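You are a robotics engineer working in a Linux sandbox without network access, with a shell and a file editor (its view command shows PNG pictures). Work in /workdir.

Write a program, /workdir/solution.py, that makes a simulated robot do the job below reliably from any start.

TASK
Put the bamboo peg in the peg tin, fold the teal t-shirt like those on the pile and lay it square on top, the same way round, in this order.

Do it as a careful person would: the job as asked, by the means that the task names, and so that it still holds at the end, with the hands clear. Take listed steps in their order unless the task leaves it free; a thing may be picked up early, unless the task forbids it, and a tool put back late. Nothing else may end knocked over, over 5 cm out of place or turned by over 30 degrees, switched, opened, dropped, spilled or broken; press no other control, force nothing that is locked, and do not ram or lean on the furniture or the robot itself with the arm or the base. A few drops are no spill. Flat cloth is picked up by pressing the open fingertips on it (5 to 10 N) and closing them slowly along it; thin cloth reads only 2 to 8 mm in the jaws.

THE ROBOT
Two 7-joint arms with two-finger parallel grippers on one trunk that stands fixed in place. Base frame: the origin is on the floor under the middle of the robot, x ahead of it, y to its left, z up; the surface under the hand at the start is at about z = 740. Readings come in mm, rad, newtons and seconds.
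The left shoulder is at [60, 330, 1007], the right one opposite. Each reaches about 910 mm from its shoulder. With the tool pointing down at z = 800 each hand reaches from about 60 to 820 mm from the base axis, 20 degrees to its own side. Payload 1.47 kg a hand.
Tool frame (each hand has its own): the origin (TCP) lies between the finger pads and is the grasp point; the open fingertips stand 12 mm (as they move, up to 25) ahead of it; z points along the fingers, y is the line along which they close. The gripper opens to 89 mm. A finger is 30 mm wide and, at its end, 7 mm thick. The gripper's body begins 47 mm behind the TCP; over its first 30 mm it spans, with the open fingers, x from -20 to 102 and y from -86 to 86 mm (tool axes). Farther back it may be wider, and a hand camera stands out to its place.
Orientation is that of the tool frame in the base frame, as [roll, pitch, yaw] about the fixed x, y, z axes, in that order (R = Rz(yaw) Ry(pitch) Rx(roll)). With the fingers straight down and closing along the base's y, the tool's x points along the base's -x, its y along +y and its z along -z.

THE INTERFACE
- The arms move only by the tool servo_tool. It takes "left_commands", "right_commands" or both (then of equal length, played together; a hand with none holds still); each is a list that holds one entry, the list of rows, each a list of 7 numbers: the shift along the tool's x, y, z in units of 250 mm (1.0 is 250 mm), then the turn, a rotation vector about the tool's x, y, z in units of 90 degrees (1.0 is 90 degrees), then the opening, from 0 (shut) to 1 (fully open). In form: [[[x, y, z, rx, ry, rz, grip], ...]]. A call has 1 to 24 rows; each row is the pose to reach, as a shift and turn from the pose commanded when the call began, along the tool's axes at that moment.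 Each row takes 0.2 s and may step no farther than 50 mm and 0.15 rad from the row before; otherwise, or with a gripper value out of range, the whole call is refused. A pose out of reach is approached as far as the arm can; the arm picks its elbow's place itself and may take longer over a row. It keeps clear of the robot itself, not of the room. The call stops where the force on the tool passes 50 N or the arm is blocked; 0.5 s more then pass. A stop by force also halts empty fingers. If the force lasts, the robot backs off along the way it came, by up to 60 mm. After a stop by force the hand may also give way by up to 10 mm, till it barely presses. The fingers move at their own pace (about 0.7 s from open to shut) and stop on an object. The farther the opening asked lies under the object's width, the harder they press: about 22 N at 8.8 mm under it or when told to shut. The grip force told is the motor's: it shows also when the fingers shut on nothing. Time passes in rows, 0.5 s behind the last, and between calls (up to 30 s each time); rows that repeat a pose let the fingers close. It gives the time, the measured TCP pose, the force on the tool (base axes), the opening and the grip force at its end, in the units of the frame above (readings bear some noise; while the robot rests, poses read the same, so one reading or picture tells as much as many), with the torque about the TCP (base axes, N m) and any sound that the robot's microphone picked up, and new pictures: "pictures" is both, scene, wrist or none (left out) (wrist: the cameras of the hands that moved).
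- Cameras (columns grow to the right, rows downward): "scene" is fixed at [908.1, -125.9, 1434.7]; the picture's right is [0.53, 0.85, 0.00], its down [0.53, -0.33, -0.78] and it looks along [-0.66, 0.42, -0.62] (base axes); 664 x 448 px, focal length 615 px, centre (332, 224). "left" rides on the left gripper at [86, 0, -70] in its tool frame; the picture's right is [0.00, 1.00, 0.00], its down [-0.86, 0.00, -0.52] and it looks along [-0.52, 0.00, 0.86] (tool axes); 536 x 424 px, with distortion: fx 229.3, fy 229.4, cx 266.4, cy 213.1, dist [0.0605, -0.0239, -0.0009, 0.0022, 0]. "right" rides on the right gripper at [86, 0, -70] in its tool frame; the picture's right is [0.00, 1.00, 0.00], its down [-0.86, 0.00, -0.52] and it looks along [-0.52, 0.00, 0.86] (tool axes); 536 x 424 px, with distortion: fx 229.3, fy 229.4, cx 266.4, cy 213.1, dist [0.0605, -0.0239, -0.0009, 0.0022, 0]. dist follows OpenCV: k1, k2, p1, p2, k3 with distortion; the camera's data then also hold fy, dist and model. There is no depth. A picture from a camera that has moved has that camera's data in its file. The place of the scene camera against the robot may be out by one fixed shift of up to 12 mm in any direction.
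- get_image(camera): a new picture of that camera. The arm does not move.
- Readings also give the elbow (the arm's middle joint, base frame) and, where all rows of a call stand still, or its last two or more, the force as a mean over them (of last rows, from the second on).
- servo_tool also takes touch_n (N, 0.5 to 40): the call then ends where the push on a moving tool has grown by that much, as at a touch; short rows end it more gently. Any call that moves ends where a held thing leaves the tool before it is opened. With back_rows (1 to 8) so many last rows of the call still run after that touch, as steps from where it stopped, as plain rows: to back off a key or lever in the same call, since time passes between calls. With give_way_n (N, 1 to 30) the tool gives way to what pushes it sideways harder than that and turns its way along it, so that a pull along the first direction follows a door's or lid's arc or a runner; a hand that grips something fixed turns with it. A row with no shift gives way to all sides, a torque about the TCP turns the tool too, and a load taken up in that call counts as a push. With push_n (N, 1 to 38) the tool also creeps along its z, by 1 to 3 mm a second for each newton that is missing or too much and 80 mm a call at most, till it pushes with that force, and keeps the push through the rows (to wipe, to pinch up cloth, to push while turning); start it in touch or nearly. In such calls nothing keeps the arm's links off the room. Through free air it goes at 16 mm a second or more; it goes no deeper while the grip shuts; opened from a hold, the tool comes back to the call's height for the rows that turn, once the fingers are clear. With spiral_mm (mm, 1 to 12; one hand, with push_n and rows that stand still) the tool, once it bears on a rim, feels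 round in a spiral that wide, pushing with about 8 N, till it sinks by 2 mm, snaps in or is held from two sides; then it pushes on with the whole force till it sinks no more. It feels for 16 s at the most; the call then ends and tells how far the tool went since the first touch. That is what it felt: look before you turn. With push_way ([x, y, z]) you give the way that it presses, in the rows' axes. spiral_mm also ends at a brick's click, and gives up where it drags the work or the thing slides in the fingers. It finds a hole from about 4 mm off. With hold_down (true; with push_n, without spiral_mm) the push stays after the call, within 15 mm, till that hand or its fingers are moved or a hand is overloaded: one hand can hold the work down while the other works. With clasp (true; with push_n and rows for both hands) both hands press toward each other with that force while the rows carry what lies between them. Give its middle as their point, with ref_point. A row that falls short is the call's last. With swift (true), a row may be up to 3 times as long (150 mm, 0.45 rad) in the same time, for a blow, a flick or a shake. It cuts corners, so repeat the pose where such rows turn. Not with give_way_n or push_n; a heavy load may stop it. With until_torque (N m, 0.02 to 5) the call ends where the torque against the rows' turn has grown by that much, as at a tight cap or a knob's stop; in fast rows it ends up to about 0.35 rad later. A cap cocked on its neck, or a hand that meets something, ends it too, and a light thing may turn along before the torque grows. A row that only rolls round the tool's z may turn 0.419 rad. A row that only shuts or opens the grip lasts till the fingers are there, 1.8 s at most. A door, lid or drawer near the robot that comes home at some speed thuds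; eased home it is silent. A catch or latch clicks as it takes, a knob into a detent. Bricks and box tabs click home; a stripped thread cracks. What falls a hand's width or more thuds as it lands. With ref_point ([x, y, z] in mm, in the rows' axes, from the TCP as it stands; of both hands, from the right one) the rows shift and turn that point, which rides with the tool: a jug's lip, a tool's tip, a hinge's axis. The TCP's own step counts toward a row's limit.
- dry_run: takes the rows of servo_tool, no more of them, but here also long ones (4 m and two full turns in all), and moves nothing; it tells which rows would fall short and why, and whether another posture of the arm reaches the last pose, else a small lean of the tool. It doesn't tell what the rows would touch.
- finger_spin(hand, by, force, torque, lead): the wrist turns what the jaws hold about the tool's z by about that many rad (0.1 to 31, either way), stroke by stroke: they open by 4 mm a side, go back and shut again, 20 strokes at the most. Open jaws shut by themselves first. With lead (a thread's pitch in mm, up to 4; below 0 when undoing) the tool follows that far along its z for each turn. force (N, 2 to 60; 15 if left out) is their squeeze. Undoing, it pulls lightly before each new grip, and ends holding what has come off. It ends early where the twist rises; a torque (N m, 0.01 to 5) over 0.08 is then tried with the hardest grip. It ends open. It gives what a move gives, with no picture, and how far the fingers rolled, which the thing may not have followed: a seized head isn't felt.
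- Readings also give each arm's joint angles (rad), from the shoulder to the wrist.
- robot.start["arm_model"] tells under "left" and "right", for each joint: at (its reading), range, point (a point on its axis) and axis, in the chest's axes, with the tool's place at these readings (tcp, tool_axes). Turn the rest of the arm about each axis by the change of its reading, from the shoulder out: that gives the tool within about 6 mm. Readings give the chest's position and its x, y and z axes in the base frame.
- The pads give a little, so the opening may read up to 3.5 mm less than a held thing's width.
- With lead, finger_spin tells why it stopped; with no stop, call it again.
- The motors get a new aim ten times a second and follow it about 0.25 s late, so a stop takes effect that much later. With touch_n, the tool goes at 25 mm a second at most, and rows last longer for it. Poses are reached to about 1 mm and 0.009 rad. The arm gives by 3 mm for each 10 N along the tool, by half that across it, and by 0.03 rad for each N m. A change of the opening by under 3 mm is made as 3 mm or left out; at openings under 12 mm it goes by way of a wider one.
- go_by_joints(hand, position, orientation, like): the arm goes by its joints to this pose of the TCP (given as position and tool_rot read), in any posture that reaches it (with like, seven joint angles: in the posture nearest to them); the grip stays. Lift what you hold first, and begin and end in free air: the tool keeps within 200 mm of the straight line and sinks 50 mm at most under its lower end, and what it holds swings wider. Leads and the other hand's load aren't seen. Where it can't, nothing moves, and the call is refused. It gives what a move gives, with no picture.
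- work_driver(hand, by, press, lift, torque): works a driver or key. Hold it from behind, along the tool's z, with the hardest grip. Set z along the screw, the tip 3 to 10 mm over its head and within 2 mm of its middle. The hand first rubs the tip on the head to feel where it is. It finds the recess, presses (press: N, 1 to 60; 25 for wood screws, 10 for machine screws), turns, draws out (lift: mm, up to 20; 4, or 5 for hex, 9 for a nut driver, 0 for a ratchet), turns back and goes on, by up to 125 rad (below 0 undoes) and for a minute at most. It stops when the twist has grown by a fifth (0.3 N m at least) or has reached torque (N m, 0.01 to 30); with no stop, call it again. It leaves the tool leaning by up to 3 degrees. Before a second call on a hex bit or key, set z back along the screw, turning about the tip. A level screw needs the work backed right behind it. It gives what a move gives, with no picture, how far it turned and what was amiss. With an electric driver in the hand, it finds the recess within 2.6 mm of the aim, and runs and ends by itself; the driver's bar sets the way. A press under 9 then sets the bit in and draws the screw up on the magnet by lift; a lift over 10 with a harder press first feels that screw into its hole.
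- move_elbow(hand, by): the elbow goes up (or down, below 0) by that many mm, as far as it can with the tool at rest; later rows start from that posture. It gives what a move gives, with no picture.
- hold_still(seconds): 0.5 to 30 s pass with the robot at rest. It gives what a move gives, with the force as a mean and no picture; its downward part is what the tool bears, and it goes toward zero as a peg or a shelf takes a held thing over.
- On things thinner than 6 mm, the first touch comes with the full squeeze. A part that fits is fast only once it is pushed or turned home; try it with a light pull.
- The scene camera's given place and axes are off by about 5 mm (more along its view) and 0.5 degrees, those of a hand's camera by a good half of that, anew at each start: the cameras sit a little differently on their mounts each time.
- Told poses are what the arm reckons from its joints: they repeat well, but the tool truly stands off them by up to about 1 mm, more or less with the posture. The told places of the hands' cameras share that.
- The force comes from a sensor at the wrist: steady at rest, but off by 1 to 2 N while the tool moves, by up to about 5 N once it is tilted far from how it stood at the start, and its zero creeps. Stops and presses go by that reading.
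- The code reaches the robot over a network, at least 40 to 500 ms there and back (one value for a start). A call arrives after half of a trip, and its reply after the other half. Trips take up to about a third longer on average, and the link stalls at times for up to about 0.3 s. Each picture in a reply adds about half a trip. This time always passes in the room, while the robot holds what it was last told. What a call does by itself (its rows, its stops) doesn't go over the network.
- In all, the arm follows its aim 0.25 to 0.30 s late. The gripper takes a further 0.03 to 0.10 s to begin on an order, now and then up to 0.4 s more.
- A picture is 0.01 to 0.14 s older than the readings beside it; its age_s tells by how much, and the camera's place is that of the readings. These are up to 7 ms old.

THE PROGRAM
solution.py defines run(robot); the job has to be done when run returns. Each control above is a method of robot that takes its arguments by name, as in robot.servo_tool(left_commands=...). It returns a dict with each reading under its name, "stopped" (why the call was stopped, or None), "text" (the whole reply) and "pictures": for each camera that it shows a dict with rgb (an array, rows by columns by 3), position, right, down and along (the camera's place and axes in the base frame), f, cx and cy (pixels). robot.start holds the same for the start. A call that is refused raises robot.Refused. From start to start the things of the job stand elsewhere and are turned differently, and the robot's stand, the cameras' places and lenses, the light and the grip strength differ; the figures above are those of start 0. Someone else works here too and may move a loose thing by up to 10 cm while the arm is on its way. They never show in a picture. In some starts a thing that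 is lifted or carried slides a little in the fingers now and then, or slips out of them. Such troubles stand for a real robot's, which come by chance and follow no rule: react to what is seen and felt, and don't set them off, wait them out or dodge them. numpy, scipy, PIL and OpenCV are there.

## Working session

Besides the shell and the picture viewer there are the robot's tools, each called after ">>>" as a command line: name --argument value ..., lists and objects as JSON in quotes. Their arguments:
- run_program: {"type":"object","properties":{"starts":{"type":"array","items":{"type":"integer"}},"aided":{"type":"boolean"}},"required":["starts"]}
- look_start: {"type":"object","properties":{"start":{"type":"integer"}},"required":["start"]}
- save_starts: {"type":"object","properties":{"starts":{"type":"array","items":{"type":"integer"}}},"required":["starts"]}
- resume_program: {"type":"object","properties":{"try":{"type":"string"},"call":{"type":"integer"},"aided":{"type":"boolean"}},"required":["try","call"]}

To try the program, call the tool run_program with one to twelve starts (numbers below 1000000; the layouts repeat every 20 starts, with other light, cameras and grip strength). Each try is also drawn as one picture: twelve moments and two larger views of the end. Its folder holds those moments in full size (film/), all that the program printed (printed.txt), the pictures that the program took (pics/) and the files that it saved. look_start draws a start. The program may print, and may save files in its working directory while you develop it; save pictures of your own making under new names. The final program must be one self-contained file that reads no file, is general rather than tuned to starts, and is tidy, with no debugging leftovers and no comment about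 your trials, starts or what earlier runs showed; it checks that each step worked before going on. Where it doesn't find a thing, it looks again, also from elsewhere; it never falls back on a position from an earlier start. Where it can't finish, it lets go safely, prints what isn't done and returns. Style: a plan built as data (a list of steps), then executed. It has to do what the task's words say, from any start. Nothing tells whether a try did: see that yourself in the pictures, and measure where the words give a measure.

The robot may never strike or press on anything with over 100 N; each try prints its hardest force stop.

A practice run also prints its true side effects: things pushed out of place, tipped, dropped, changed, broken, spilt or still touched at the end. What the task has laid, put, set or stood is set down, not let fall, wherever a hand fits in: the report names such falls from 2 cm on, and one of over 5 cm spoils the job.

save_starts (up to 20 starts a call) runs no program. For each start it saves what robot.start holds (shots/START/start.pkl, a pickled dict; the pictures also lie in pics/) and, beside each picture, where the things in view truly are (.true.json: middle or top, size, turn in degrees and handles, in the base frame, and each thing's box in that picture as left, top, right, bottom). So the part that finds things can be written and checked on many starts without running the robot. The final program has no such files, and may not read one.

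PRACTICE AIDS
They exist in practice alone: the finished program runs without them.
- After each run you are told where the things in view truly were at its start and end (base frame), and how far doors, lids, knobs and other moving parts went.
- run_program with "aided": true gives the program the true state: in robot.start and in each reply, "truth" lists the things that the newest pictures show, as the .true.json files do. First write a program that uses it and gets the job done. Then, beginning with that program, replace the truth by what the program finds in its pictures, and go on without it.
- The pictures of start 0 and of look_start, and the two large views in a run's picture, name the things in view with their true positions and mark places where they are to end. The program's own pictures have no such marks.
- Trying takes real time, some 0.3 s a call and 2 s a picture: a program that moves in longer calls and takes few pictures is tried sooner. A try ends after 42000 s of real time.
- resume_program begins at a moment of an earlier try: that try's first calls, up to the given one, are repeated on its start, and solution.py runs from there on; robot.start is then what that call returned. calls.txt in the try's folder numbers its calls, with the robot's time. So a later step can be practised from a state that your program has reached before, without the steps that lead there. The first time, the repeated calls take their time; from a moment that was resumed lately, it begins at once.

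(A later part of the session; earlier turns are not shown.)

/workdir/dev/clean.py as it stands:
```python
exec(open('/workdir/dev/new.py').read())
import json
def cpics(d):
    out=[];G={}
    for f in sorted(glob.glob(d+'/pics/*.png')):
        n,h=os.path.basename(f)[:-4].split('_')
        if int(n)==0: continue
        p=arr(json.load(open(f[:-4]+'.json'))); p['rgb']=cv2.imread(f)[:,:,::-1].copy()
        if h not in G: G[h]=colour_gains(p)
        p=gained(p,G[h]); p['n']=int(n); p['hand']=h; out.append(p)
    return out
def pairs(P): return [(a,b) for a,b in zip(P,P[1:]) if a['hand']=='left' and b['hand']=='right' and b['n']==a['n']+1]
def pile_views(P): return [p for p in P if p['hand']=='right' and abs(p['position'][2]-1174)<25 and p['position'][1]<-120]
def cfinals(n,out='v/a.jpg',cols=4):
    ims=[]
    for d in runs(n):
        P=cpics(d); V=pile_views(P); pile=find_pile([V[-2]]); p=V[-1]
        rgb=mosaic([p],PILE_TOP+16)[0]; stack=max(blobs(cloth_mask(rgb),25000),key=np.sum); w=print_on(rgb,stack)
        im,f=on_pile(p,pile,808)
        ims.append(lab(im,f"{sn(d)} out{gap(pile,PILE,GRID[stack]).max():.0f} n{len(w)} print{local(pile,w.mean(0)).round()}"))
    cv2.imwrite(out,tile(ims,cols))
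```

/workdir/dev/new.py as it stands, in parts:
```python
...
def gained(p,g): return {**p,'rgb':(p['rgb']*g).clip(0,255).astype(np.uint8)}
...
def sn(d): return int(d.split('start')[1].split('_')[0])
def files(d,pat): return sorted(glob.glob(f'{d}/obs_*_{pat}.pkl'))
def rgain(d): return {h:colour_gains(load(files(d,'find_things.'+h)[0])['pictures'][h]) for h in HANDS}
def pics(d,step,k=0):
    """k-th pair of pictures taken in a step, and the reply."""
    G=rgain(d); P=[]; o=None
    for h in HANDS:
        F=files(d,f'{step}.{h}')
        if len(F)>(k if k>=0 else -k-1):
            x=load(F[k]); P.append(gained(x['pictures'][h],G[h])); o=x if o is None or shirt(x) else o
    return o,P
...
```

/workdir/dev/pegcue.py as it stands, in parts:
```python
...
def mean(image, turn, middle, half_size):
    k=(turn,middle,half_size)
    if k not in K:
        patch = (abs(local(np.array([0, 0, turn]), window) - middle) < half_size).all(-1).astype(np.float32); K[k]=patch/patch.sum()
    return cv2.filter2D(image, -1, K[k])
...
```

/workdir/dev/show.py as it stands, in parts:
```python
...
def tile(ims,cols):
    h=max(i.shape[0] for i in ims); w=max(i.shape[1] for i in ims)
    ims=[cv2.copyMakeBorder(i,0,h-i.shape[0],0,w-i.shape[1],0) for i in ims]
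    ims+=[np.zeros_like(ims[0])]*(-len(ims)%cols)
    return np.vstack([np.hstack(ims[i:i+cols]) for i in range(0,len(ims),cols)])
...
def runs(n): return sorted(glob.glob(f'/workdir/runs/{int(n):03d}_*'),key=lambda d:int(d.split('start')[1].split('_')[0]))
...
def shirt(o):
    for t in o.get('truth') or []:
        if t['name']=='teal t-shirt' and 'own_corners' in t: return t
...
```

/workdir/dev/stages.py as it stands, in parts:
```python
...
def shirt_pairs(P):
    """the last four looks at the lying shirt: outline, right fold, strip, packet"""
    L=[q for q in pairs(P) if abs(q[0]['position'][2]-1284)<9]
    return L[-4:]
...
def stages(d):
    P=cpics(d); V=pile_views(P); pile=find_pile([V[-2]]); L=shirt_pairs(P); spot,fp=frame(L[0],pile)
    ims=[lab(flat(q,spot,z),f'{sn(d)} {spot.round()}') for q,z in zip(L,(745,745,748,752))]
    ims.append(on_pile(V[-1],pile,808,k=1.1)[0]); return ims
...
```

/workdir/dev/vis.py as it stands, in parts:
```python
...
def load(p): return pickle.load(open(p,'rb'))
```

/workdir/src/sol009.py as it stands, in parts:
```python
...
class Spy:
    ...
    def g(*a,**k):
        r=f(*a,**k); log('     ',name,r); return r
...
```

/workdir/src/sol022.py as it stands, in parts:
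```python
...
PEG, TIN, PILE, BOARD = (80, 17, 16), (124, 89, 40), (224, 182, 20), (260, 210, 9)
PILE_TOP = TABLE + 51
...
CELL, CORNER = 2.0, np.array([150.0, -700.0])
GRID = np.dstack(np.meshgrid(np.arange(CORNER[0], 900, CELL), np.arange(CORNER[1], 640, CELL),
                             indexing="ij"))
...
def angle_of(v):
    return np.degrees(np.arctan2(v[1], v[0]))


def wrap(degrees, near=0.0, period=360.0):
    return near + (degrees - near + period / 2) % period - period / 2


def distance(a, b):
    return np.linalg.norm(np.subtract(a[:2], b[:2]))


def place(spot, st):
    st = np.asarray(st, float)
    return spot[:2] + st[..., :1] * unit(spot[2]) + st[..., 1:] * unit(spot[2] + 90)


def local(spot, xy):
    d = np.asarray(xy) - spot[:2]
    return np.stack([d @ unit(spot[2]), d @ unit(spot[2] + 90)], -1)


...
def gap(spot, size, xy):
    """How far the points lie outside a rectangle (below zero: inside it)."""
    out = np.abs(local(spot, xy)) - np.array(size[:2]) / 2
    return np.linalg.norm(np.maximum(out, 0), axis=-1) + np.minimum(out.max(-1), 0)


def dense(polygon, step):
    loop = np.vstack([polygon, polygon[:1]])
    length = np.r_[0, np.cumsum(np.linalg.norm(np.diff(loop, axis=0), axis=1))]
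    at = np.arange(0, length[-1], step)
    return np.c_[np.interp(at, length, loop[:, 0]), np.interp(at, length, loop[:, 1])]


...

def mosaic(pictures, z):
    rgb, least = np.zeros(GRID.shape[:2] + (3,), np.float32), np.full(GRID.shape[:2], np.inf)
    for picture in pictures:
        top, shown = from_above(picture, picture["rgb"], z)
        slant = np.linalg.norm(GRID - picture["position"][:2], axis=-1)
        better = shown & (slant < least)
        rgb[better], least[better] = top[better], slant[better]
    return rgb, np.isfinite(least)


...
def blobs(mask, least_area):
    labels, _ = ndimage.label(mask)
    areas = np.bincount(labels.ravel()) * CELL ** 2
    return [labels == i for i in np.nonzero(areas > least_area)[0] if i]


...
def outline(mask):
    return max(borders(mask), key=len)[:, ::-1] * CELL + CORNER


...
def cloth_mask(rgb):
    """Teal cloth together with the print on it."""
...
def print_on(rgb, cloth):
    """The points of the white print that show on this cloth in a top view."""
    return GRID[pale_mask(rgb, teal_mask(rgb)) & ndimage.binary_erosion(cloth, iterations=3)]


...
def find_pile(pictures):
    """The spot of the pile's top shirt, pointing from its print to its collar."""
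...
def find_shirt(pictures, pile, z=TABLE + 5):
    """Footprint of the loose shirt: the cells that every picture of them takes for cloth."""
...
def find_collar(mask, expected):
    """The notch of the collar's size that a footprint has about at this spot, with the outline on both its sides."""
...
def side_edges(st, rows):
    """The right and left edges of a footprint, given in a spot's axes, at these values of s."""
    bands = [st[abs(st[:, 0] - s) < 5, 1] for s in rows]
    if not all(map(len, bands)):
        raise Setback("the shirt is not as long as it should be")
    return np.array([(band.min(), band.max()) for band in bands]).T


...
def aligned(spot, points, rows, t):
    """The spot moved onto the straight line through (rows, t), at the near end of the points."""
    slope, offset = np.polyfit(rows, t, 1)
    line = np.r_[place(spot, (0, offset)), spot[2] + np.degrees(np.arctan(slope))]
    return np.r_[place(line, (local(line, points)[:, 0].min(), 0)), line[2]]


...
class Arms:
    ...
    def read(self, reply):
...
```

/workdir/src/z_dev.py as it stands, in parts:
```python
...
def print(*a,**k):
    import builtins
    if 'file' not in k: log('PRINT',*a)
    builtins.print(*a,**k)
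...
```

```bash
cd /workdir && ls runs/019_start800 runs/022_start919 | head -20; head -c 1500 runs/019_start800/log.txt; echo; ls runs/018_start700 | sed -n 30,70p | tr '\n' ' '; echo; ls runs/017_start601 | tail -32 | tr '\n' ' '; echo; ls runs/020_start837 | tail -42 | tr '\n' ' '; cat dev/layouts.py | head -30
```

```text
runs/019_start800:
calls.txt
film
film.png
pics
printed.txt
solution.py

runs/022_start919:
calls.txt
film
film.png
pics
printed.txt
solution.py

obs_025_find_shoulders.left.pkl obs_026_find_shoulders.right.pkl obs_027_lay_face_down.pinch.pkl obs_028_lay_face_down.carry.pkl obs_029_lay_face_down.carry.pkl obs_030_find_outline.left.pkl obs_031_find_outline.right.pkl obs_032_fold_right_side.pinch.pkl obs_033_fold_right_side.carry.pkl obs_034_fold_right_side.left.pkl obs_035_fold_right_side.carry.pkl obs_036_fold_right_side.left.pkl obs_037_fold_right_side.carry.pkl obs_038_fold_right_side.left.pkl obs_039_fold_right_side.carry.pkl obs_040_check_right_side.left.pkl obs_041_check_right_side.right.pkl obs_042_fold_left_side.pinch.pkl obs_043_fold_left_side.carry.pkl obs_044_fold_left_side.right.pkl obs_045_find_hem.left.pkl obs_046_find_hem.right.pkl obs_047_fold_in_half.pinch.pkl obs_048_fold_in_half.carry.pkl obs_049_find_packet.left.pkl obs_050_find_packet.right.pkl obs_051_find_packet.right.pkl obs_052_lay_on_pile.pinch.pkl obs_053_lay_on_pile.carry.pkl obs_054_lay_on_pile.carry.pkl obs_055_lay_on_pile.carry.pkl obs_056_before_pat.left.pkl obs_057_before_pat.right.pkl obs_058_check_pile.right.pkl obs_059_make_ready.pinch.pkl obs_060_make_ready.left.pkl obs_061_make_ready.right.pkl obs_062_lift_by_loose_end.left.pkl obs_063_lift_by_loose_end.right.pkl obs_064_lift_by_loose_end.right.pkl obs_065_make_ready.left.pkl 
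obs_022_find_outline.left.pkl obs_023_find_outline.right.pkl obs_024_fold_first_side.pinch.pkl obs_025_fold_first_side.carry.pkl obs_026_fold_first_side.left.pkl obs_027_fold_first_side.carry.pkl obs_028_fold_first_side.left.pkl obs_029_fold_first_side.carry.pkl obs_030_fold_first_side.left.pkl obs_031_check_first_side.left.pkl obs_032_check_first_side.right.pkl obs_033_fold_second_side.pinch.pkl obs_034_fold_second_side.carry.pkl obs_035_fold_second_side.right.pkl obs_036_find_hem.left.pkl obs_037_find_hem.right.pkl obs_038_fold_in_half.pinch.pkl obs_039_fold_in_half.carry.pkl obs_040_find_packet.left.pkl obs_041_find_packet.right.pkl obs_042_find_packet.right.pkl obs_043_lay_on_pile.pinch.pkl obs_044_lay_on_pile.carry.pkl obs_045_lay_on_pile.carry.pkl obs_046_lay_on_pile.carry.pkl obs_047_check_pile.left.pkl obs_048_check_pile.right.pkl obs_049_x.left.pkl obs_050_x.right.pkl pics printed.txt solution.py 
obs_017_survey_hang.left.pkl obs_018_survey_hang.left.pkl obs_019_survey_hang.left.pkl obs_020_survey_hang.left.pkl obs_021_catch_hanging_corner.left.pkl obs_022_catch_hanging_corner.left.pkl obs_023_catch_hanging_corner.left.pkl obs_024_catch_hanging_corner.left.pkl obs_025_catch_hanging_corner.left.pkl obs_026_catch_hanging_corner.left.pkl obs_027_spread_along_diagonal.carry.pkl obs_028_spread_along_diagonal.carry.pkl obs_029_find_shoulders.left.pkl obs_030_find_shoulders.right.pkl obs_031_lay_face_down.pinch.pkl obs_032_lay_face_down.carry.pkl obs_033_lay_face_down.carry.pkl obs_034_find_outline.left.pkl obs_035_find_outline.right.pkl obs_036_make_ready.left.pkl obs_037_make_ready.right.pkl obs_038_lift_by_loose_end.left.pkl obs_039_lift_by_loose_end.right.pkl obs_040_lift_by_loose_end.right.pkl obs_041_catch_hanging_corner.left.pkl obs_042_catch_hanging_corner.left.pkl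 obs_043_catch_hanging_corner.left.pkl obs_044_catch_hanging_corner.left.pkl obs_045_catch_hanging_corner.left.pkl obs_046_catch_hanging_corner.left.pkl obs_047_spread_along_diagonal.carry.pkl obs_048_spread_along_diagonal.carry.pkl obs_049_find_shoulders.left.pkl obs_050_find_shoulders.right.pkl obs_051_lay_face_down.pinch.pkl obs_052_lay_face_down.carry.pkl obs_053_lay_face_down.carry.pkl obs_054_find_outline.left.pkl obs_055_find_outline.right.pkl pics printed.txt solution.py import json,glob,pickle,numpy as np,os
L={}
def take(s,things):
    for t in things or []:
        k=t['name']; c=t.get('centre') or t.get('top')
        if c is None: continue
        if k.startswith('folded') and c[2]>770: L.setdefault(s,{}).setdefault('pile',np.array([*c[:2],(t['yaw']+180)%180-90]))
        if k=='peg tin': L.setdefault(s,{}).setdefault('tin',np.array([*c[:2],t['yaw']]))
        if k=='bamboo peg': L.setdefault(s,{}).setdefault('peg',np.array([*c[:2],t['yaw']]))
        if k=='washing basket': L.setdefault(s,{}).setdefault('basket',np.array([*c[:2],t['yaw']]))
for s in range(20):
    for f in glob.glob(f'/workdir/shots/{s}/**/*.true.json',recursive=True): take(s,json.load(open(f))['things'])
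for f in glob.glob('/workdir/runs/0*/obs_000_survey.pkl'):
    take(int(f.split('start')[1].split('/')[0])%20,pickle.load(open(f,'rb')).get('truth'))
for s,p in {1:(383,-442,-2),3:(440,-482,-24),8:(373,-457,-10)}.items(): L[s].setdefault('pile',np.array(p,float))
for s,p in {10:(372,-389,11),13:(371,-414,28),15:(369,-450,-18),17:(358,-377,9)}.items(): L[s].setdefault('pile',np.array(p,float))head: cannot open 'runs/019_start800/log.txt' for reading: No such file or directory
```

```bash
cd /workdir && cat > dev/collars.py <<'E'
exec(open('dev/clean.py').read())
exec(open('dev/stages.py').read().split("if __name__")[0])
import pickle
from layouts import L as LAY
out=[]
def pile_of(n,P=None):
    return LAY[n%20].get('pile',np.array([375,-440,18.]))
for n in (16,17,18,20):
    for d in runs(n):
        for st in ('find_outline','check_right_side'):
            for k in range(len(files(d,st+'.left'))):
                o,P=pics(d,st,k); t=shirt(o)
                if not t or len(P)<2: continue
                fp=find_shirt(P,pile_of(sn(d)))
                if fp is None: continue
                out.append(dict(run=sn(d),k=k,stage=st,fp=fp,rgb=mosaic(P,745)[0].astype('u1'),neck=np.array(t['neck']),corners=np.array(t['own_corners'])))
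for n in (19,21,22):
    for d in runs(n):
        Lp=shirt_pairs(cpics(d))
        for st,q in zip(('find_outline','check_right_side'),Lp):
            out.append(dict(run=sn(d),k=0,stage=st,fp=find_shirt(q,pile_of(sn(d))),rgb=mosaic(q,745)[0].astype('u1'),neck=None,corners=None))
pickle.dump(out,open('/tmp/collars.pkl','wb')); print(len(out))
E
time python3 dev/collars.py && cat > dev/collars2.py <<'E'
exec(open('dev/clean.py').read())
import pickle
C=pickle.load(open('/tmp/collars.pkl','rb')); ims=[]
for c in C:
    if c['stage']!='find_outline' or c['fp'] is None: continue
    pts=GRID[c['fp']]; guess=np.array([pts[:,0].min()+5,np.median(pts[:,1]),0.]); col=find_collar(c['fp'],guess)
    if col is None: continue
    try: right,left=side_edges(local(guess,pts),np.linspace(260,370,8))
    except Setback: continue
    if np.mean(left-right)<278: continue
    spot=np.r_[col.spot[:2],angle_of(place(guess,(315,np.mean(left+right)/2))-col.spot[:2])]
    k=0.85; s,t=np.meshgrid(np.arange(-25,110,1/k),np.arange(120,-120,-1/k),indexing='ij'); g=(place(spot,np.dstack([s,t]))-CORNER)/CELL
    im=cv2.remap(c['rgb'],g[...,1].astype('f4'),g[...,0].astype('f4'),cv2.INTER_CUBIC)[:,:,::-1].copy()
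    f=lambda st:(int((120-st[1])*k),int((st[0]+25)*k))
    for sd in col.sides: cv2.circle(im,f(local(spot,sd[0])),2,(0,255,255),-1)
    cv2.line(im,f((-25,0)),f((30,0)),(0,0,255),1); txt=str(c['run'])
    if c['neck'] is not None:
        nk=local(spot,c['neck'][:2]); cv2.circle(im,f(nk),2,(255,0,255),-1); txt+=' %d'%nk[1]
    ims.append(lab(im,txt))
print(len(ims)); cv2.imwrite('v/a.jpg',tile(ims,9))
E
python3 dev/collars2.py
```

```text
139
89
real	0m30.956s
user	0m27.658s
sys	0m3.791s
```

View /workdir/v/a.jpg

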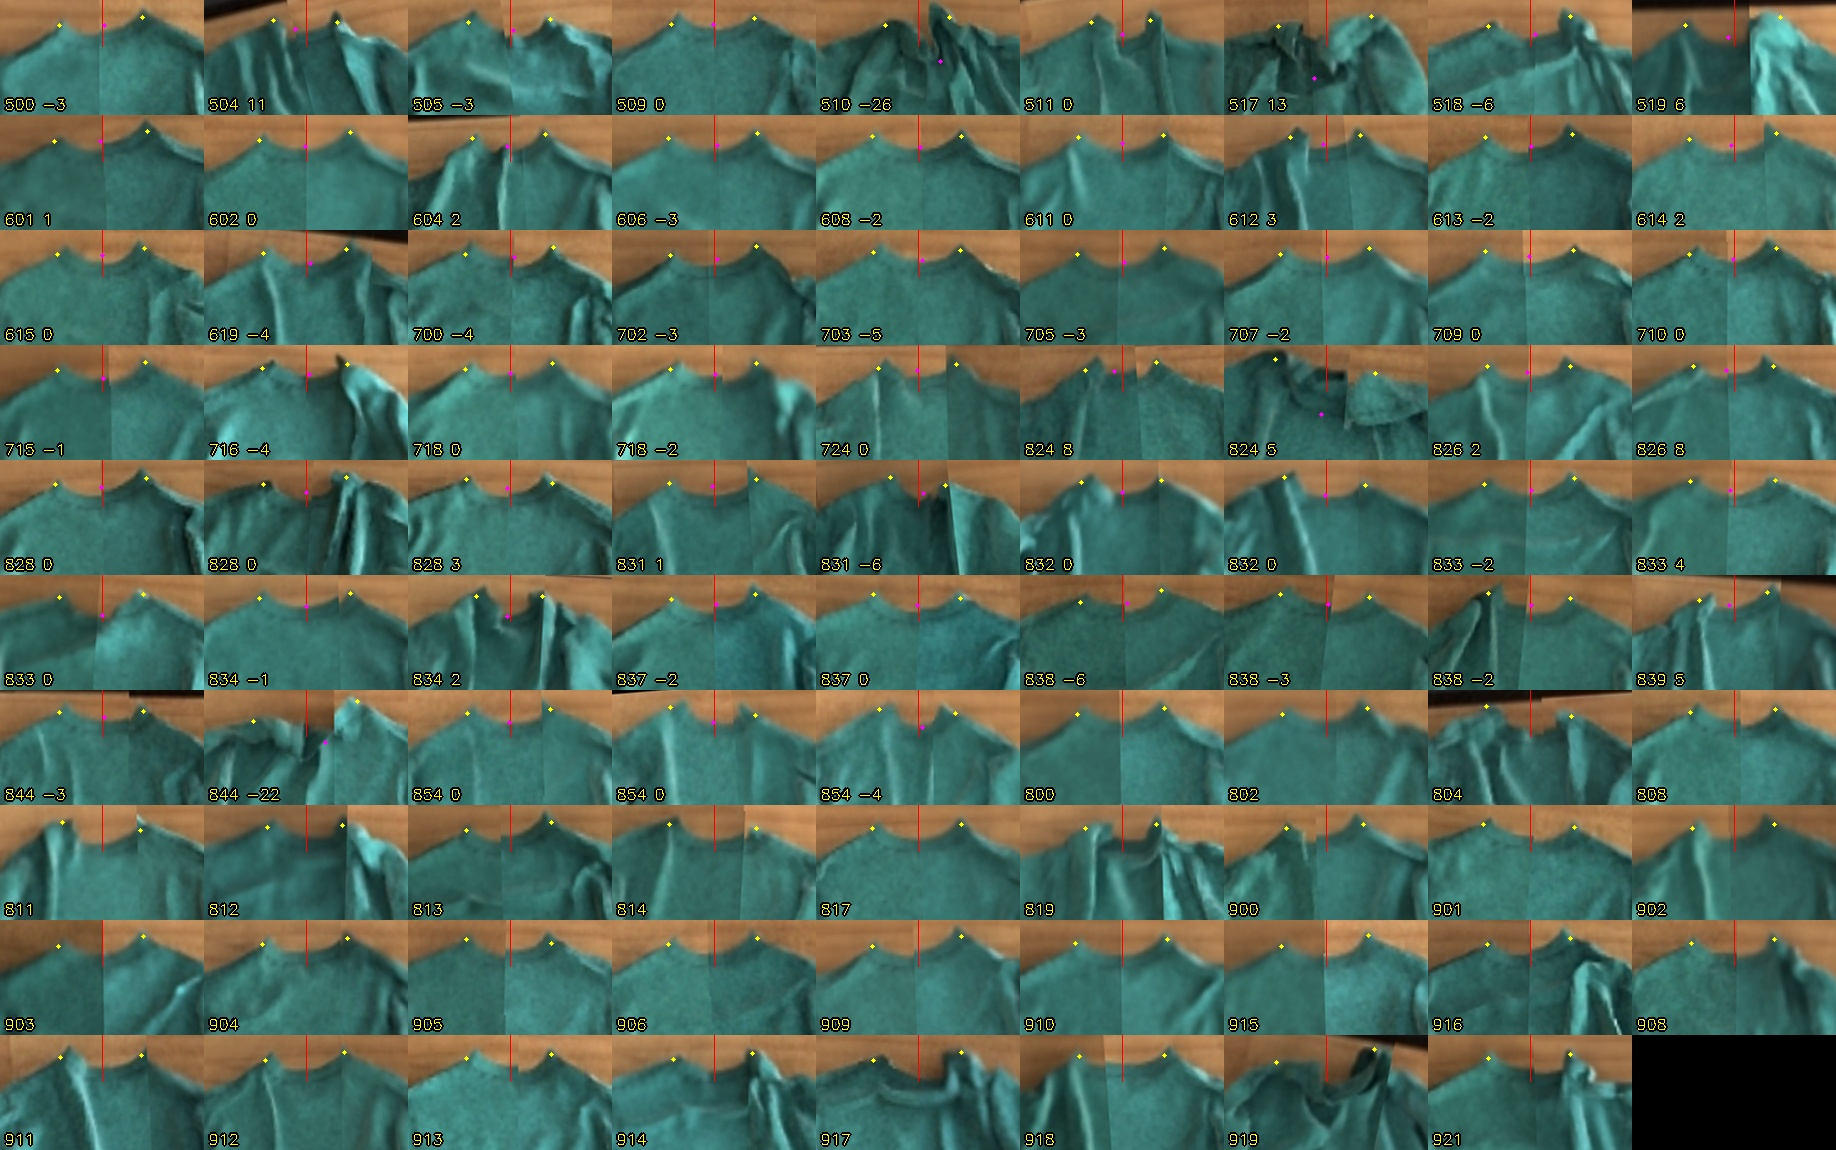

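```bash
cd /workdir && cat > dev/collars3.py <<'E'
exec(open('dev/clean.py').read())
import pickle
C=pickle.load(open('/tmp/collars.pkl','rb')); rows=[]; last={}
def feats(fp,col):
    e=dense(outline(fp),2.0); st=local(col.spot,e); w=distance(col.sides[0][0],col.sides[1][0])
    n=st[(abs(st[:,1])<w/2)&(st[:,0]<70)]; d=np.maximum(n[:,0],0)
    return w,d.max(),(n[:,1]*d**2).sum()/(d**2).sum()
for c in C:
    if c['fp'] is None: continue
    pts=GRID[c['fp']]
    if c['stage']=='find_outline':
        guess=np.array([pts[:,0].min()+5,np.median(pts[:,1]),0.]); col=find_collar(c['fp'],guess)
        if col is None: continue
        try: right,left=side_edges(local(guess,pts),np.linspace(260,370,8))
        except Setback: continue
        if np.mean(left-right)<278: continue
        spot=np.r_[col.spot[:2],angle_of(place(guess,(315,np.mean(left+right)/2))-col.spot[:2])]; last[c['run']]=spot
    else:
        if c['run'] not in last: continue
        spot=last[c['run']]; col=find_collar(c['fp'],spot)
        if col is None: continue
    w,d,m=feats(c['fp'],col); tr=local(np.r_[col.spot[:2],spot[2]],c['neck'][:2]) if c['neck'] is not None else [np.nan]*2
    rows.append((c['stage'][:5],c['run'],w,d,m,col.spot[2]-spot[2],tr[0],tr[1],local(spot,col.spot[:2])[1]))
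for st in ('find_','check'):
    R=sorted([r for r in rows if r[0]==st],key=lambda r:-r[3])
    print(st,len(R),'median depth',np.median([r[3] for r in R]))
    for r in R:
        if r[3]>18.5 or r[2]>108 or abs(r[4])>7 or abs(r[7])>7 or r[1] in(919,917,911): print('  %d w%.0f depth%.0f centroid%+.0f turn%+.0f | true s%.0f t%+.0f | moved %+.0f'%r[1:])
E
python3 dev/collars3.py
cat > dev/packets.py <<'E'
exec(open('dev/clean.py').read())
exec(open('dev/stages.py').read().split("if __name__")[0])
import pickle
out=[]
def strip_spot(fp):
    pts=GRID[fp]; ax=np.linalg.eigh(np.cov(pts.T))[1][:,1]; ax*=np.sign(ax[0]); spot=np.r_[pts.mean(0),angle_of(ax)]
    st=local(spot,pts); rows=np.linspace(st[:,0].min()+45,st[:,0].max()-35,24); r,l=side_edges(st,rows)
    return aligned(spot,pts,rows[:14],(l+r)[:14]/2)
for n in (18,19,21,22):
    for d in runs(n):
        try:
            if n==18:
                a=pics(d,'find_hem')[1]; b=pics(d,'find_packet')[1]; G=rgain(d)['right']
                pile=find_pile([gained(load(files(d,'find_packet.right')[1])['pictures']['right'],G)]); v=gained(load(files(d,'check_pile.right')[0])['pictures']['right'],G)
            else:
                P=cpics(d); V=pile_views(P); pile=find_pile([V[-2]]); v=V[-1]; a,b=shirt_pairs(P)[-2:]
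                if sn(d)==814: continue
            spot=strip_spot(find_shirt(a,pile,748)); fp=find_shirt(b,pile,752)
            out.append(dict(run=sn(d),spot=spot,fp=fp,rgb=mosaic(b,752)[0].astype('u1'),pile=pile,v=v))
        except Exception as e: print(sn(d),'skip',repr(e)[:60])
pickle.dump(out,open('/tmp/packets.pkl','wb')); print(len(out))
E
python3 dev/packets.py
cat > dev/packets2.py <<'E'
exec(open('dev/clean.py').read())
import pickle
X=[]
for c in pickle.load(open('/tmp/packets.pkl','rb')):
    st=local(c['spot'],GRID[c['fp']]); near,far=np.clip(st[:,0].min(),0,12),np.percentile(st[:,0],99)
    rows=np.linspace(near+40,far-20,24); r,l=side_edges(st,rows); mid=np.mean((l+r)[-6:])/2
    side=np.degrees(np.arctan(np.polyfit(rows,(l+r)/2,1)[0]))
    cols=mid+np.linspace(-65,65,14); lo,hi=side_edges(st[:,::-1],cols); fold=-np.degrees(np.arctan(np.polyfit(cols,hi,1)[0]))
    rgb=mosaic([c['v']],PILE_TOP+16)[0]; stack=max(blobs(cloth_mask(rgb),25000),key=np.sum); w=local(c['pile'],print_on(rgb,stack)); w=w[(abs(w-np.median(w,0))<(50,75)).all(1)]
    ax=np.linalg.eigh(np.cov(w.T))[1][:,1]; pa=wrap(angle_of(ax)-90,0,180); S=local(c['pile'],GRID[stack])
    X.append((c['run'],side,fold,st[:,0].min(),far,mid,np.mean((l+r)[:6])/2,pa,*w.mean(0),S[:,0].max(),S[:,0].min(),gap(c['pile'],PILE,GRID[stack]).max(),c['pile'][2]))
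    print('%d side%+5.1f fold%+5.1f min%+4.0f far%4.0f midfar%+4.0f midnear%+4.0f | print angle%+5.1f at %+4.0f %+4.0f top%4.0f end%4.0f out%3.0f pile%+4.0f'%X[-1])
X=np.array(X); np.save('/tmp/X.npy',X); print(np.corrcoef(X[:,1:].T).round(2).tolist()[6:10])
E
python3 dev/packets2.py
```

```text
find_ 89 median depth 19.499217667567635
  919 w116 depth35 centroid-8 turn-8 | true snan t+nan | moved +0
  834 w78 depth32 centroid-6 turn-0 | true s24 t+3 | moved +0
  917 w104 depth31 centroid-8 turn-5 | true snan t+nan | moved +0
  510 w76 depth29 centroid-7 turn-7 | true s48 t-26 | moved +0
  833 w99 depth28 centroid+4 turn-2 | true s23 t-0 | moved +0
  804 w101 depth27 centroid-6 turn+7 | true snan t+nan | moved +0
  519 w112 depth27 centroid+8 turn-5 | true s19 t+7 | moved +0
  844 w124 depth27 centroid-10 turn-10 | true s37 t-23 | moved +0
  828 w99 depth26 centroid-6 turn-5 | true s14 t-0 | moved +0
  819 w83 depth24 centroid-11 turn-3 | true snan t+nan | moved +0
  517 w111 depth24 centroid+4 turn-5 | true s67 t+14 | moved +0
  518 w97 depth24 centroid-6 turn-7 | true s16 t-6 | moved +0
  832 w95 depth24 centroid-4 turn+6 | true s17 t+0 | moved +0
  812 w88 depth23 centroid-12 turn-2 | true snan t+nan | moved +0
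  814 w103 depth23 centroid-5 turn+3 | true snan t+nan | moved +0
  831 w66 depth22 centroid-5 turn+8 | true s14 t-6 | moved +0
  511 w70 depth22 centroid-5 turn-2 | true s15 t-0 | moved +0
  811 w93 depth22 centroid+2 turn+6 | true snan t+nan | moved +0
  908 w99 depth22 centroid-3 turn-3 | true snan t+nan | moved +0
  504 w74 depth21 centroid+5 turn+2 | true s10 t+12 | moved +0
  838 w97 depth21 centroid-2 turn+4 | true s11 t-2 | moved +0
  900 w91 depth21 centroid+3 turn-3 | true snan t+nan | moved +0
  914 w93 depth21 centroid-6 turn-4 | true snan t+nan | moved +0
  718 w101 depth21 centroid-7 turn-3 | true s10 t-2 | moved +0
  921 w96 depth21 centroid-9 turn-3 | true snan t+nan | moved +0
  838 w97 depth21 centroid-5 turn-9 | true s8 t-6 | moved +0
  715 w104 depth21 centroid-5 turn-5 | true s15 t-2 | moved +0
  837 w99 depth21 centroid-1 turn-3 | true s9 t-3 | moved +0
  614 w103 depth21 centroid+1 turn-3 | true s11 t+3 | moved +0
  828 w102 depth21 centroid-0 turn+2 | true s8 t+4 | moved +0
  505 w97 depth21 centroid-4 turn-2 | true s11 t-4 | moved +0
  834 w107 depth20 centroid-5 turn-3 | true s12 t-1 | moved +0
  911 w95 depth20 centroid-6 turn-1 | true snan t+nan | moved +0
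  915 w103 depth20 centroid-4 turn-7 | true snan t+nan | moved +0
  838 w105 depth20 centroid-2 turn+2 | true s10 t-3 | moved +0
  705 w102 depth20 centroid+1 turn-4 | true s14 t-3 | moved +0
  808 w101 depth20 centroid-5 turn-2 | true snan t+nan | moved +0
  700 w104 depth20 centroid-7 turn-4 | true s8 t-5 | moved +0
  854 w90 depth20 centroid-1 turn+3 | true s19 t-5 | moved +0
  905 w100 depth20 centroid-1 turn+3 | true snan t+nan | moved +0
  837 w102 depth20 centroid+1 turn+3 | true s11 t+1 | moved +0
  606 w105 depth20 centroid+0 turn-3 | true s10 t-4 | moved +0
  839 w81 depth20 centroid+1 turn-7 | true s10 t+5 | moved +0
  613 w102 depth20 centroid+2 turn-2 | true s12 t-2 | moved +0
  910 w108 depth19 centroid-2 turn-2 | true snan t+nan | moved +0
  901 w106 depth19 centroid-5 turn+2 | true snan t+nan | moved +0
  913 w101 depth19 centroid-4 turn-3 | true snan t+nan | moved +0
  832 w94 depth19 centroid-7 turn-2 | true s13 t-1 | moved +0
  906 w104 depth19 centroid-0 turn-3 | true snan t+nan | moved +0
  702 w102 depth19 centroid-2 turn-6 | true s10 t-4 | moved +0
  909 w106 depth19 centroid+1 turn-6 | true snan t+nan | moved +0
  604 w85 depth19 centroid+4 turn-3 | true s12 t+3 | moved +0
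  833 w106 depth19 centroid-1 turn-3 | true s11 t-2 | moved +0
  912 w94 depth19 centroid+1 turn-6 | true snan t+nan | moved +0
  833 w100 depth19 centroid+2 turn-0 | true s11 t+4 | moved +0
  813 w100 depth19 centroid+1 turn-5 | true snan t+nan | moved +0
  824 w84 depth18 centroid-2 turn-6 | true s6 t+8 | moved +0
  601 w110 depth18 centroid-2 turn-6 | true s6 t+1 | moved +0
  824 w118 depth17 centroid-7 turn+8 | true s57 t+6 | moved +0
  826 w94 depth15 centroid-0 turn+0 | true s5 t+8 | moved +0
check 40 median depth 19.46175276327206
  919 w100 depth33 centroid-5 turn-9 | true snan t+nan | moved -1
  804 w89 depth30 centroid-1 turn+1 | true snan t+nan | moved +7
  917 w113 depth26 centroid-3 turn-2 | true snan t+nan | moved -3
  811 w91 depth24 centroid+1 turn+6 | true snan t+nan | moved -2
  921 w106 depth23 centroid-5 turn-3 | true snan t+nan | moved -5
  812 w95 depth22 centroid-9 turn-2 | true snan t+nan | moved -4
  819 w86 depth22 centroid-9 turn-3 | true snan t+nan | moved -3
  808 w105 depth21 centroid-5 turn-3 | true snan t+nan | moved -1
  901 w110 depth20 centroid-8 turn+1 | true snan t+nan | moved +2
  911 w97 depth20 centroid-8 turn-0 | true snan t+nan | moved +0
  908 w101 depth20 centroid-5 turn-5 | true snan t+nan | moved +1
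  715 w108 depth20 centroid-4 turn-4 | true s15 t-1 | moved -1
  700 w102 depth20 centroid-4 turn-4 | true s7 t-3 | moved +0
  910 w107 depth20 centroid-4 turn-4 | true snan t+nan | moved -1
  900 w95 depth20 centroid+0 turn-2 | true snan t+nan | moved -0
  814 w105 depth20 centroid-5 turn+3 | true snan t+nan | moved +0
  915 w105 depth20 centroid-4 turn-6 | true snan t+nan | moved -2
  716 w99 depth20 centroid-5 turn-3 | true s11 t-4 | moved -1
  702 w103 depth20 centroid-0 turn-5 | true s9 t-4 | moved -0
  904 w99 depth20 centroid-4 turn-5 | true snan t+nan | moved -0
  913 w103 depth19 centroid-5 turn-2 | true snan t+nan | moved -1
  909 w108 depth19 centroid+0 turn-6 | true snan t+nan | moved +2
  914 w93 depth19 centroid-6 turn-5 | true snan t+nan | moved -1
  916 w101 depth19 centroid+1 turn-4 | true snan t+nan | moved +0
715 skip IndexError('list index out of range')
716 skip IndexError('list index out of range')
717 skip IndexError('list index out of range')
718 skip IndexError('list index out of range')
724 skip IndexError('list index out of range')
40
700 side -0.9 fold -0.0 min  +4 far 211 midfar  -4 midnear  -2 | print angle -5.4 at  -32   +3 top 123 end-112 out 11 pile -23
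702 side -0.5 fold +0.0 min  +1 far 216 midfar  -4 midnear  -3 | print angle +5.9 at  -34   +5 top 118 end-111 out  6 pile +21
703 side -0.6 fold +0.0 min  -1 far 210 midfar  -1 midnear  -0 | print angle -5.4 at  -45   +9 top 114 end-128 out 16 pile -23
705 side -0.2 fold -0.6 min  +4 far 214 midfar  -1 midnear  -0 | print angle +2.5 at  -38   +6 top 119 end-110 out  7 pile +25
707 side -1.1 fold -2.5 min  +3 far 209 midfar  -3 midnear  -0 | print angle +2.6 at  -41   +9 top 119 end-111 out  7 pile +24
709 side -0.1 fold +0.1 min  +8 far 217 midfar  -1 midnear  -1 | print angle -1.9 at  -28   +6 top 119 end-107 out  7 pile +14
710 side -0.9 fold -1.3 min  -1 far 211 midfar  -2 midnear  -0 | print angle -7.4 at  -35   +5 top 117 end-111 out  5 pile  +8
800 side -0.7 fold -0.4 min  +2 far 208 midfar  -1 midnear  -0 | print angle -3.7 at  -35  +11 top 118 end-115 out  6 pile -23
802 side -0.4 fold -1.1 min  +3 far 211 midfar  -1 midnear  -0 | print angle +4.8 at  -43   +4 top 113 end-115 out  4 pile +21
804 side +1.7 fold +5.0 min  +3 far 209 midfar  +4 midnear  +1 | print angle -6.8 at  -35   -4 top 112 end-118 out 20 pile +11
806 side -1.3 fold +0.9 min +12 far 219 midfar  -2 midnear  +1 | print angle -0.9 at  -33   +6 top 120 end-113 out  8 pile +17
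808 side -0.5 fold -1.5 min  +7 far 211 midfar  -2 midnear  -2 | print angle -7.6 at  -32   +8 top 118 end-107 out  6 pile -11
811 side +1.2 fold +1.6 min +20 far 215 midfar  -1 midnear  -3 | print angle-18.3 at  -22   -5 top 122 end-109 out 10 pile +25
812 side -1.4 fold -0.7 min  +2 far 209 midfar  -1 midnear  +2 | print angle -3.0 at  -28   +9 top 117 end-109 out  7 pile  +4
813 side -1.1 fold +0.2 min  -7 far 207 midfar  -2 midnear  +0 | print angle -5.2 at  -47  +15 top 111 end-117 out  5 pile +26
817 side -0.1 fold -0.6 min  +4 far 217 midfar  -1 midnear  -1 | print angle -2.8 at  -43   +0 top 111 end-115 out  6 pile  +7
818 side +7.2 fold +6.6 min +11 far 221 midfar -38 midnear -53 | print angle-12.8 at  -29   -0 top 120 end-112 out  8 pile +17
819 side +7.3 fold +7.1 min  -1 far 220 midfar -32 midnear -49 | print angle +1.2 at  -37   -1 top 112 end-112 out 14 pile -16
900 side -1.7 fold +0.6 min  +6 far 216 midfar  -1 midnear  +2 | print angle -1.2 at  -31  +10 top 115 end-113 out 10 pile -23
901 side +1.2 fold -1.5 min  +9 far 214 midfar  +1 midnear  -2 | print angle -2.2 at   -7   -6 top 136 end-102 out 24 pile  -3
902 side -0.7 fold -2.2 min  +6 far 210 midfar  -0 midnear  +1 | print angle -3.9 at  -34   +4 top 114 end-112 out  2 pile +22
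903 side -0.9 fold -0.1 min  -9 far 210 midfar  +0 midnear  +2 | print angle -3.4 at  -37   +9 top 114 end-121 out 11 pile -23
904 side -1.5 fold -3.1 min  +5 far 216 midfar  -1 midnear  +2 | print angle -4.6 at  -40   +2 top 114 end-108 out  3 pile +10
905 side +1.5 fold -0.9 min +12 far 212 midfar  +3 midnear  +0 | print angle -1.9 at  -27   -1 top 115 end-114 out  3 pile +26
906 side -0.1 fold -1.2 min +12 far 221 midfar  -3 midnear  -3 | print angle -2.9 at  -27   +3 top 118 end-109 out  6 pile +17
907 side -0.6 fold +1.5 min  -3 far 208 midfar  +1 midnear  +1 | print angle +3.6 at  -45   +6 top 111 end-117 out  5 pile +24
909 side -1.1 fold -1.7 min  -3 far 208 midfar  -2 midnear  -0 | print angle +8.4 at  -60  +12 top 112 end-125 out 13 pile +14
910 side -0.4 fold +0.9 min  -3 far 212 midfar  -2 midnear  -1 | print angle -4.8 at  -52   +2 top 112 end-120 out  8 pile  +8
915 side -0.3 fold -0.7 min +12 far 218 midfar  -2 midnear  -2 | print angle -6.0 at  -23   +9 top 123 end-106 out 11 pile -19
916 side -0.4 fold -0.8 min  +6 far 212 midfar  -3 midnear  -2 | print angle -3.3 at  -40   +4 top 115 end-117 out  5 pile -20
908 side -1.0 fold +0.0 min  +4 far 214 midfar  -4 midnear  -2 | print angle -3.6 at  -33   +4 top 114 end-108 out 11 pile -10
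911 side -1.2 fold +1.7 min  +3 far 211 midfar  -7 midnear  -4 | print angle -9.6 at  -41   +3 top 112 end-112 out  4 pile +25
912 side -0.4 fold +0.3 min  +3 far 218 midfar  -2 midnear  -1 | print angle +2.9 at  -46   +7 top 113 end-116 out 15 pile  +4
913 side -1.4 fold +0.9 min  -4 far 206 midfar  -3 midnear  -0 | print angle +5.4 at  -49   +5 top 112 end-126 out 14 pile +25
914 side -1.8 fold +2.4 min  +2 far 207 midfar  +1 midnear  +4 | print angle +0.0 at  -36   +3 top 113 end-118 out  6 pile +20
917 side -8.0 fold -7.3 min -27 far 196 midfar -16 midnear  -1 | print angle +8.6 at  -10  +11 top 132 end-110 out 20 pile  +8
918 side -1.2 fold +0.4 min  +7 far 209 midfar  -2 midnear  +1 | print angle +0.3 at  -40   +5 top 116 end-118 out  6 pile +17
919 side +1.0 fold +0.7 min  +9 far 210 midfar  +4 midnear  +2 | print angle -8.1 at  -41  -14 top 112 end-116 out  5 pile -16
921 side -1.2 fold +1.9 min  -9 far 209 midfar  -3 midnear  -0 | print angle +5.7 at  -40   +4 top 114 end-115 out  5 pile  -2
924 side -1.9 fold -0.3 min  +2 far 204 midfar  -0 midnear  +3 | print angle -7.8 at  -39   +4 top 112 end-110 out  5 pile +10
[[-0.37, -0.3, -0.56, -0.26, 0.04, 0.17, 1.0, -0.22, 0.39, -0.0, -0.25, 0.16, 0.15], [-0.03, -0.2, 0.2, 0.11, -0.16, -0.11, -0.22, 1.0, -0.2, 0.84, 0.74, 0.33, -0.12], [-0.5, -0.37, -0.45, -0.26, 0.03, 0.22, 0.39, -0.2, 1.0, -0.02, -0.18, -0.05, -0.03], [-0.16, -0.38, 0.05, 0.03, -0.17, -0.06, -0.0, 0.84, -0.02, 1.0, 0.6, 0.47, -0.11]]
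```

```bash
cd /workdir && cp src/a_base.py src/a_base_022.bak && cp src/b_steps.py src/b_steps_022.bak && grep -n "def find_packet" -A14 src/b_steps.py && grep -n "def find_outline" -A20 src/b_steps.py && python3 dev/stages.py 818 819 811 909
```

```text
408:def find_packet(job):
409-    """Check the size of the packet, find the middle of its fold and see once more where the pile is."""
410-    job.see_shirt(place(job.shirt, (150, 0)), TABLE + 12)
411-    st = local(job.shirt, job.points)
412-    near, far = np.clip(st[:, 0].min(), 0, 12), np.percentile(st[:, 0], 99)
413-    right, left = side_edges(st, np.linspace(near + 40, far - 20, 24))
414-    job.fold, job.length = np.array([far, np.mean((left + right)[-6:]) / 2]), far - near
415-    note("packet", st[:, 0].min(), far)
416-    if not (192 < job.length < 242 and st[:, 0].min() > -32 and as_wide_as_the_pile(right, left)):
417-        raise Setback("the packet is not of the pile's size")
418-    pile = find_pile(job.arms.look({"right": job.pile[:2] + [20, 0]}, 1080))
419-    job.pile = job.search("pile", find_pile) if pile is None else pile
420-
421-
422-def holding_fold(spot, s, t, z, slant=0, opening=0.0):
306:def find_outline(job):
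307-    """Check that the shirt lies flat on its face, and take its middle line."""
308-    white = job.see_shirt(place(job.shirt, (215, 0)))
309-    if len(white) > 100:
310-        job.handle = place(job.shirt, (HEM, HALF_HEM))
311-        raise Setback("the shirt lies face up")
312-    collar = find_collar(job.footprint, job.shirt)
313-    if collar is None:
314-        raise Setback("the shirt does not lie open")
315-    neck = collar.spot[:2]
316-    right, left = side_edges(local(job.shirt, job.points), np.linspace(260, 370, 8))
317-    job.shirt = np.r_[neck, angle_of(place(job.shirt, (315, np.mean(left + right) / 2)) - neck)]
318-    st = local(job.shirt, job.points)
319-    corners = np.array([farthest(st * [1, side], unit(45)) for side in SIDE.values()])
320-    note("outline", np.mean(left - right), corners.ravel())
321-    if np.mean(left - right) < 278 or (corners < (385, 122)).any():
322-        raise Setback("the shirt does not lie smooth")
323-
324-
325-def fold_side(job, side, sleeve_height):
326-    """Fold one side onto the back: its own hand takes the hem corner, the other hand the sleeve."""
```

View /workdir/v/a.jpg

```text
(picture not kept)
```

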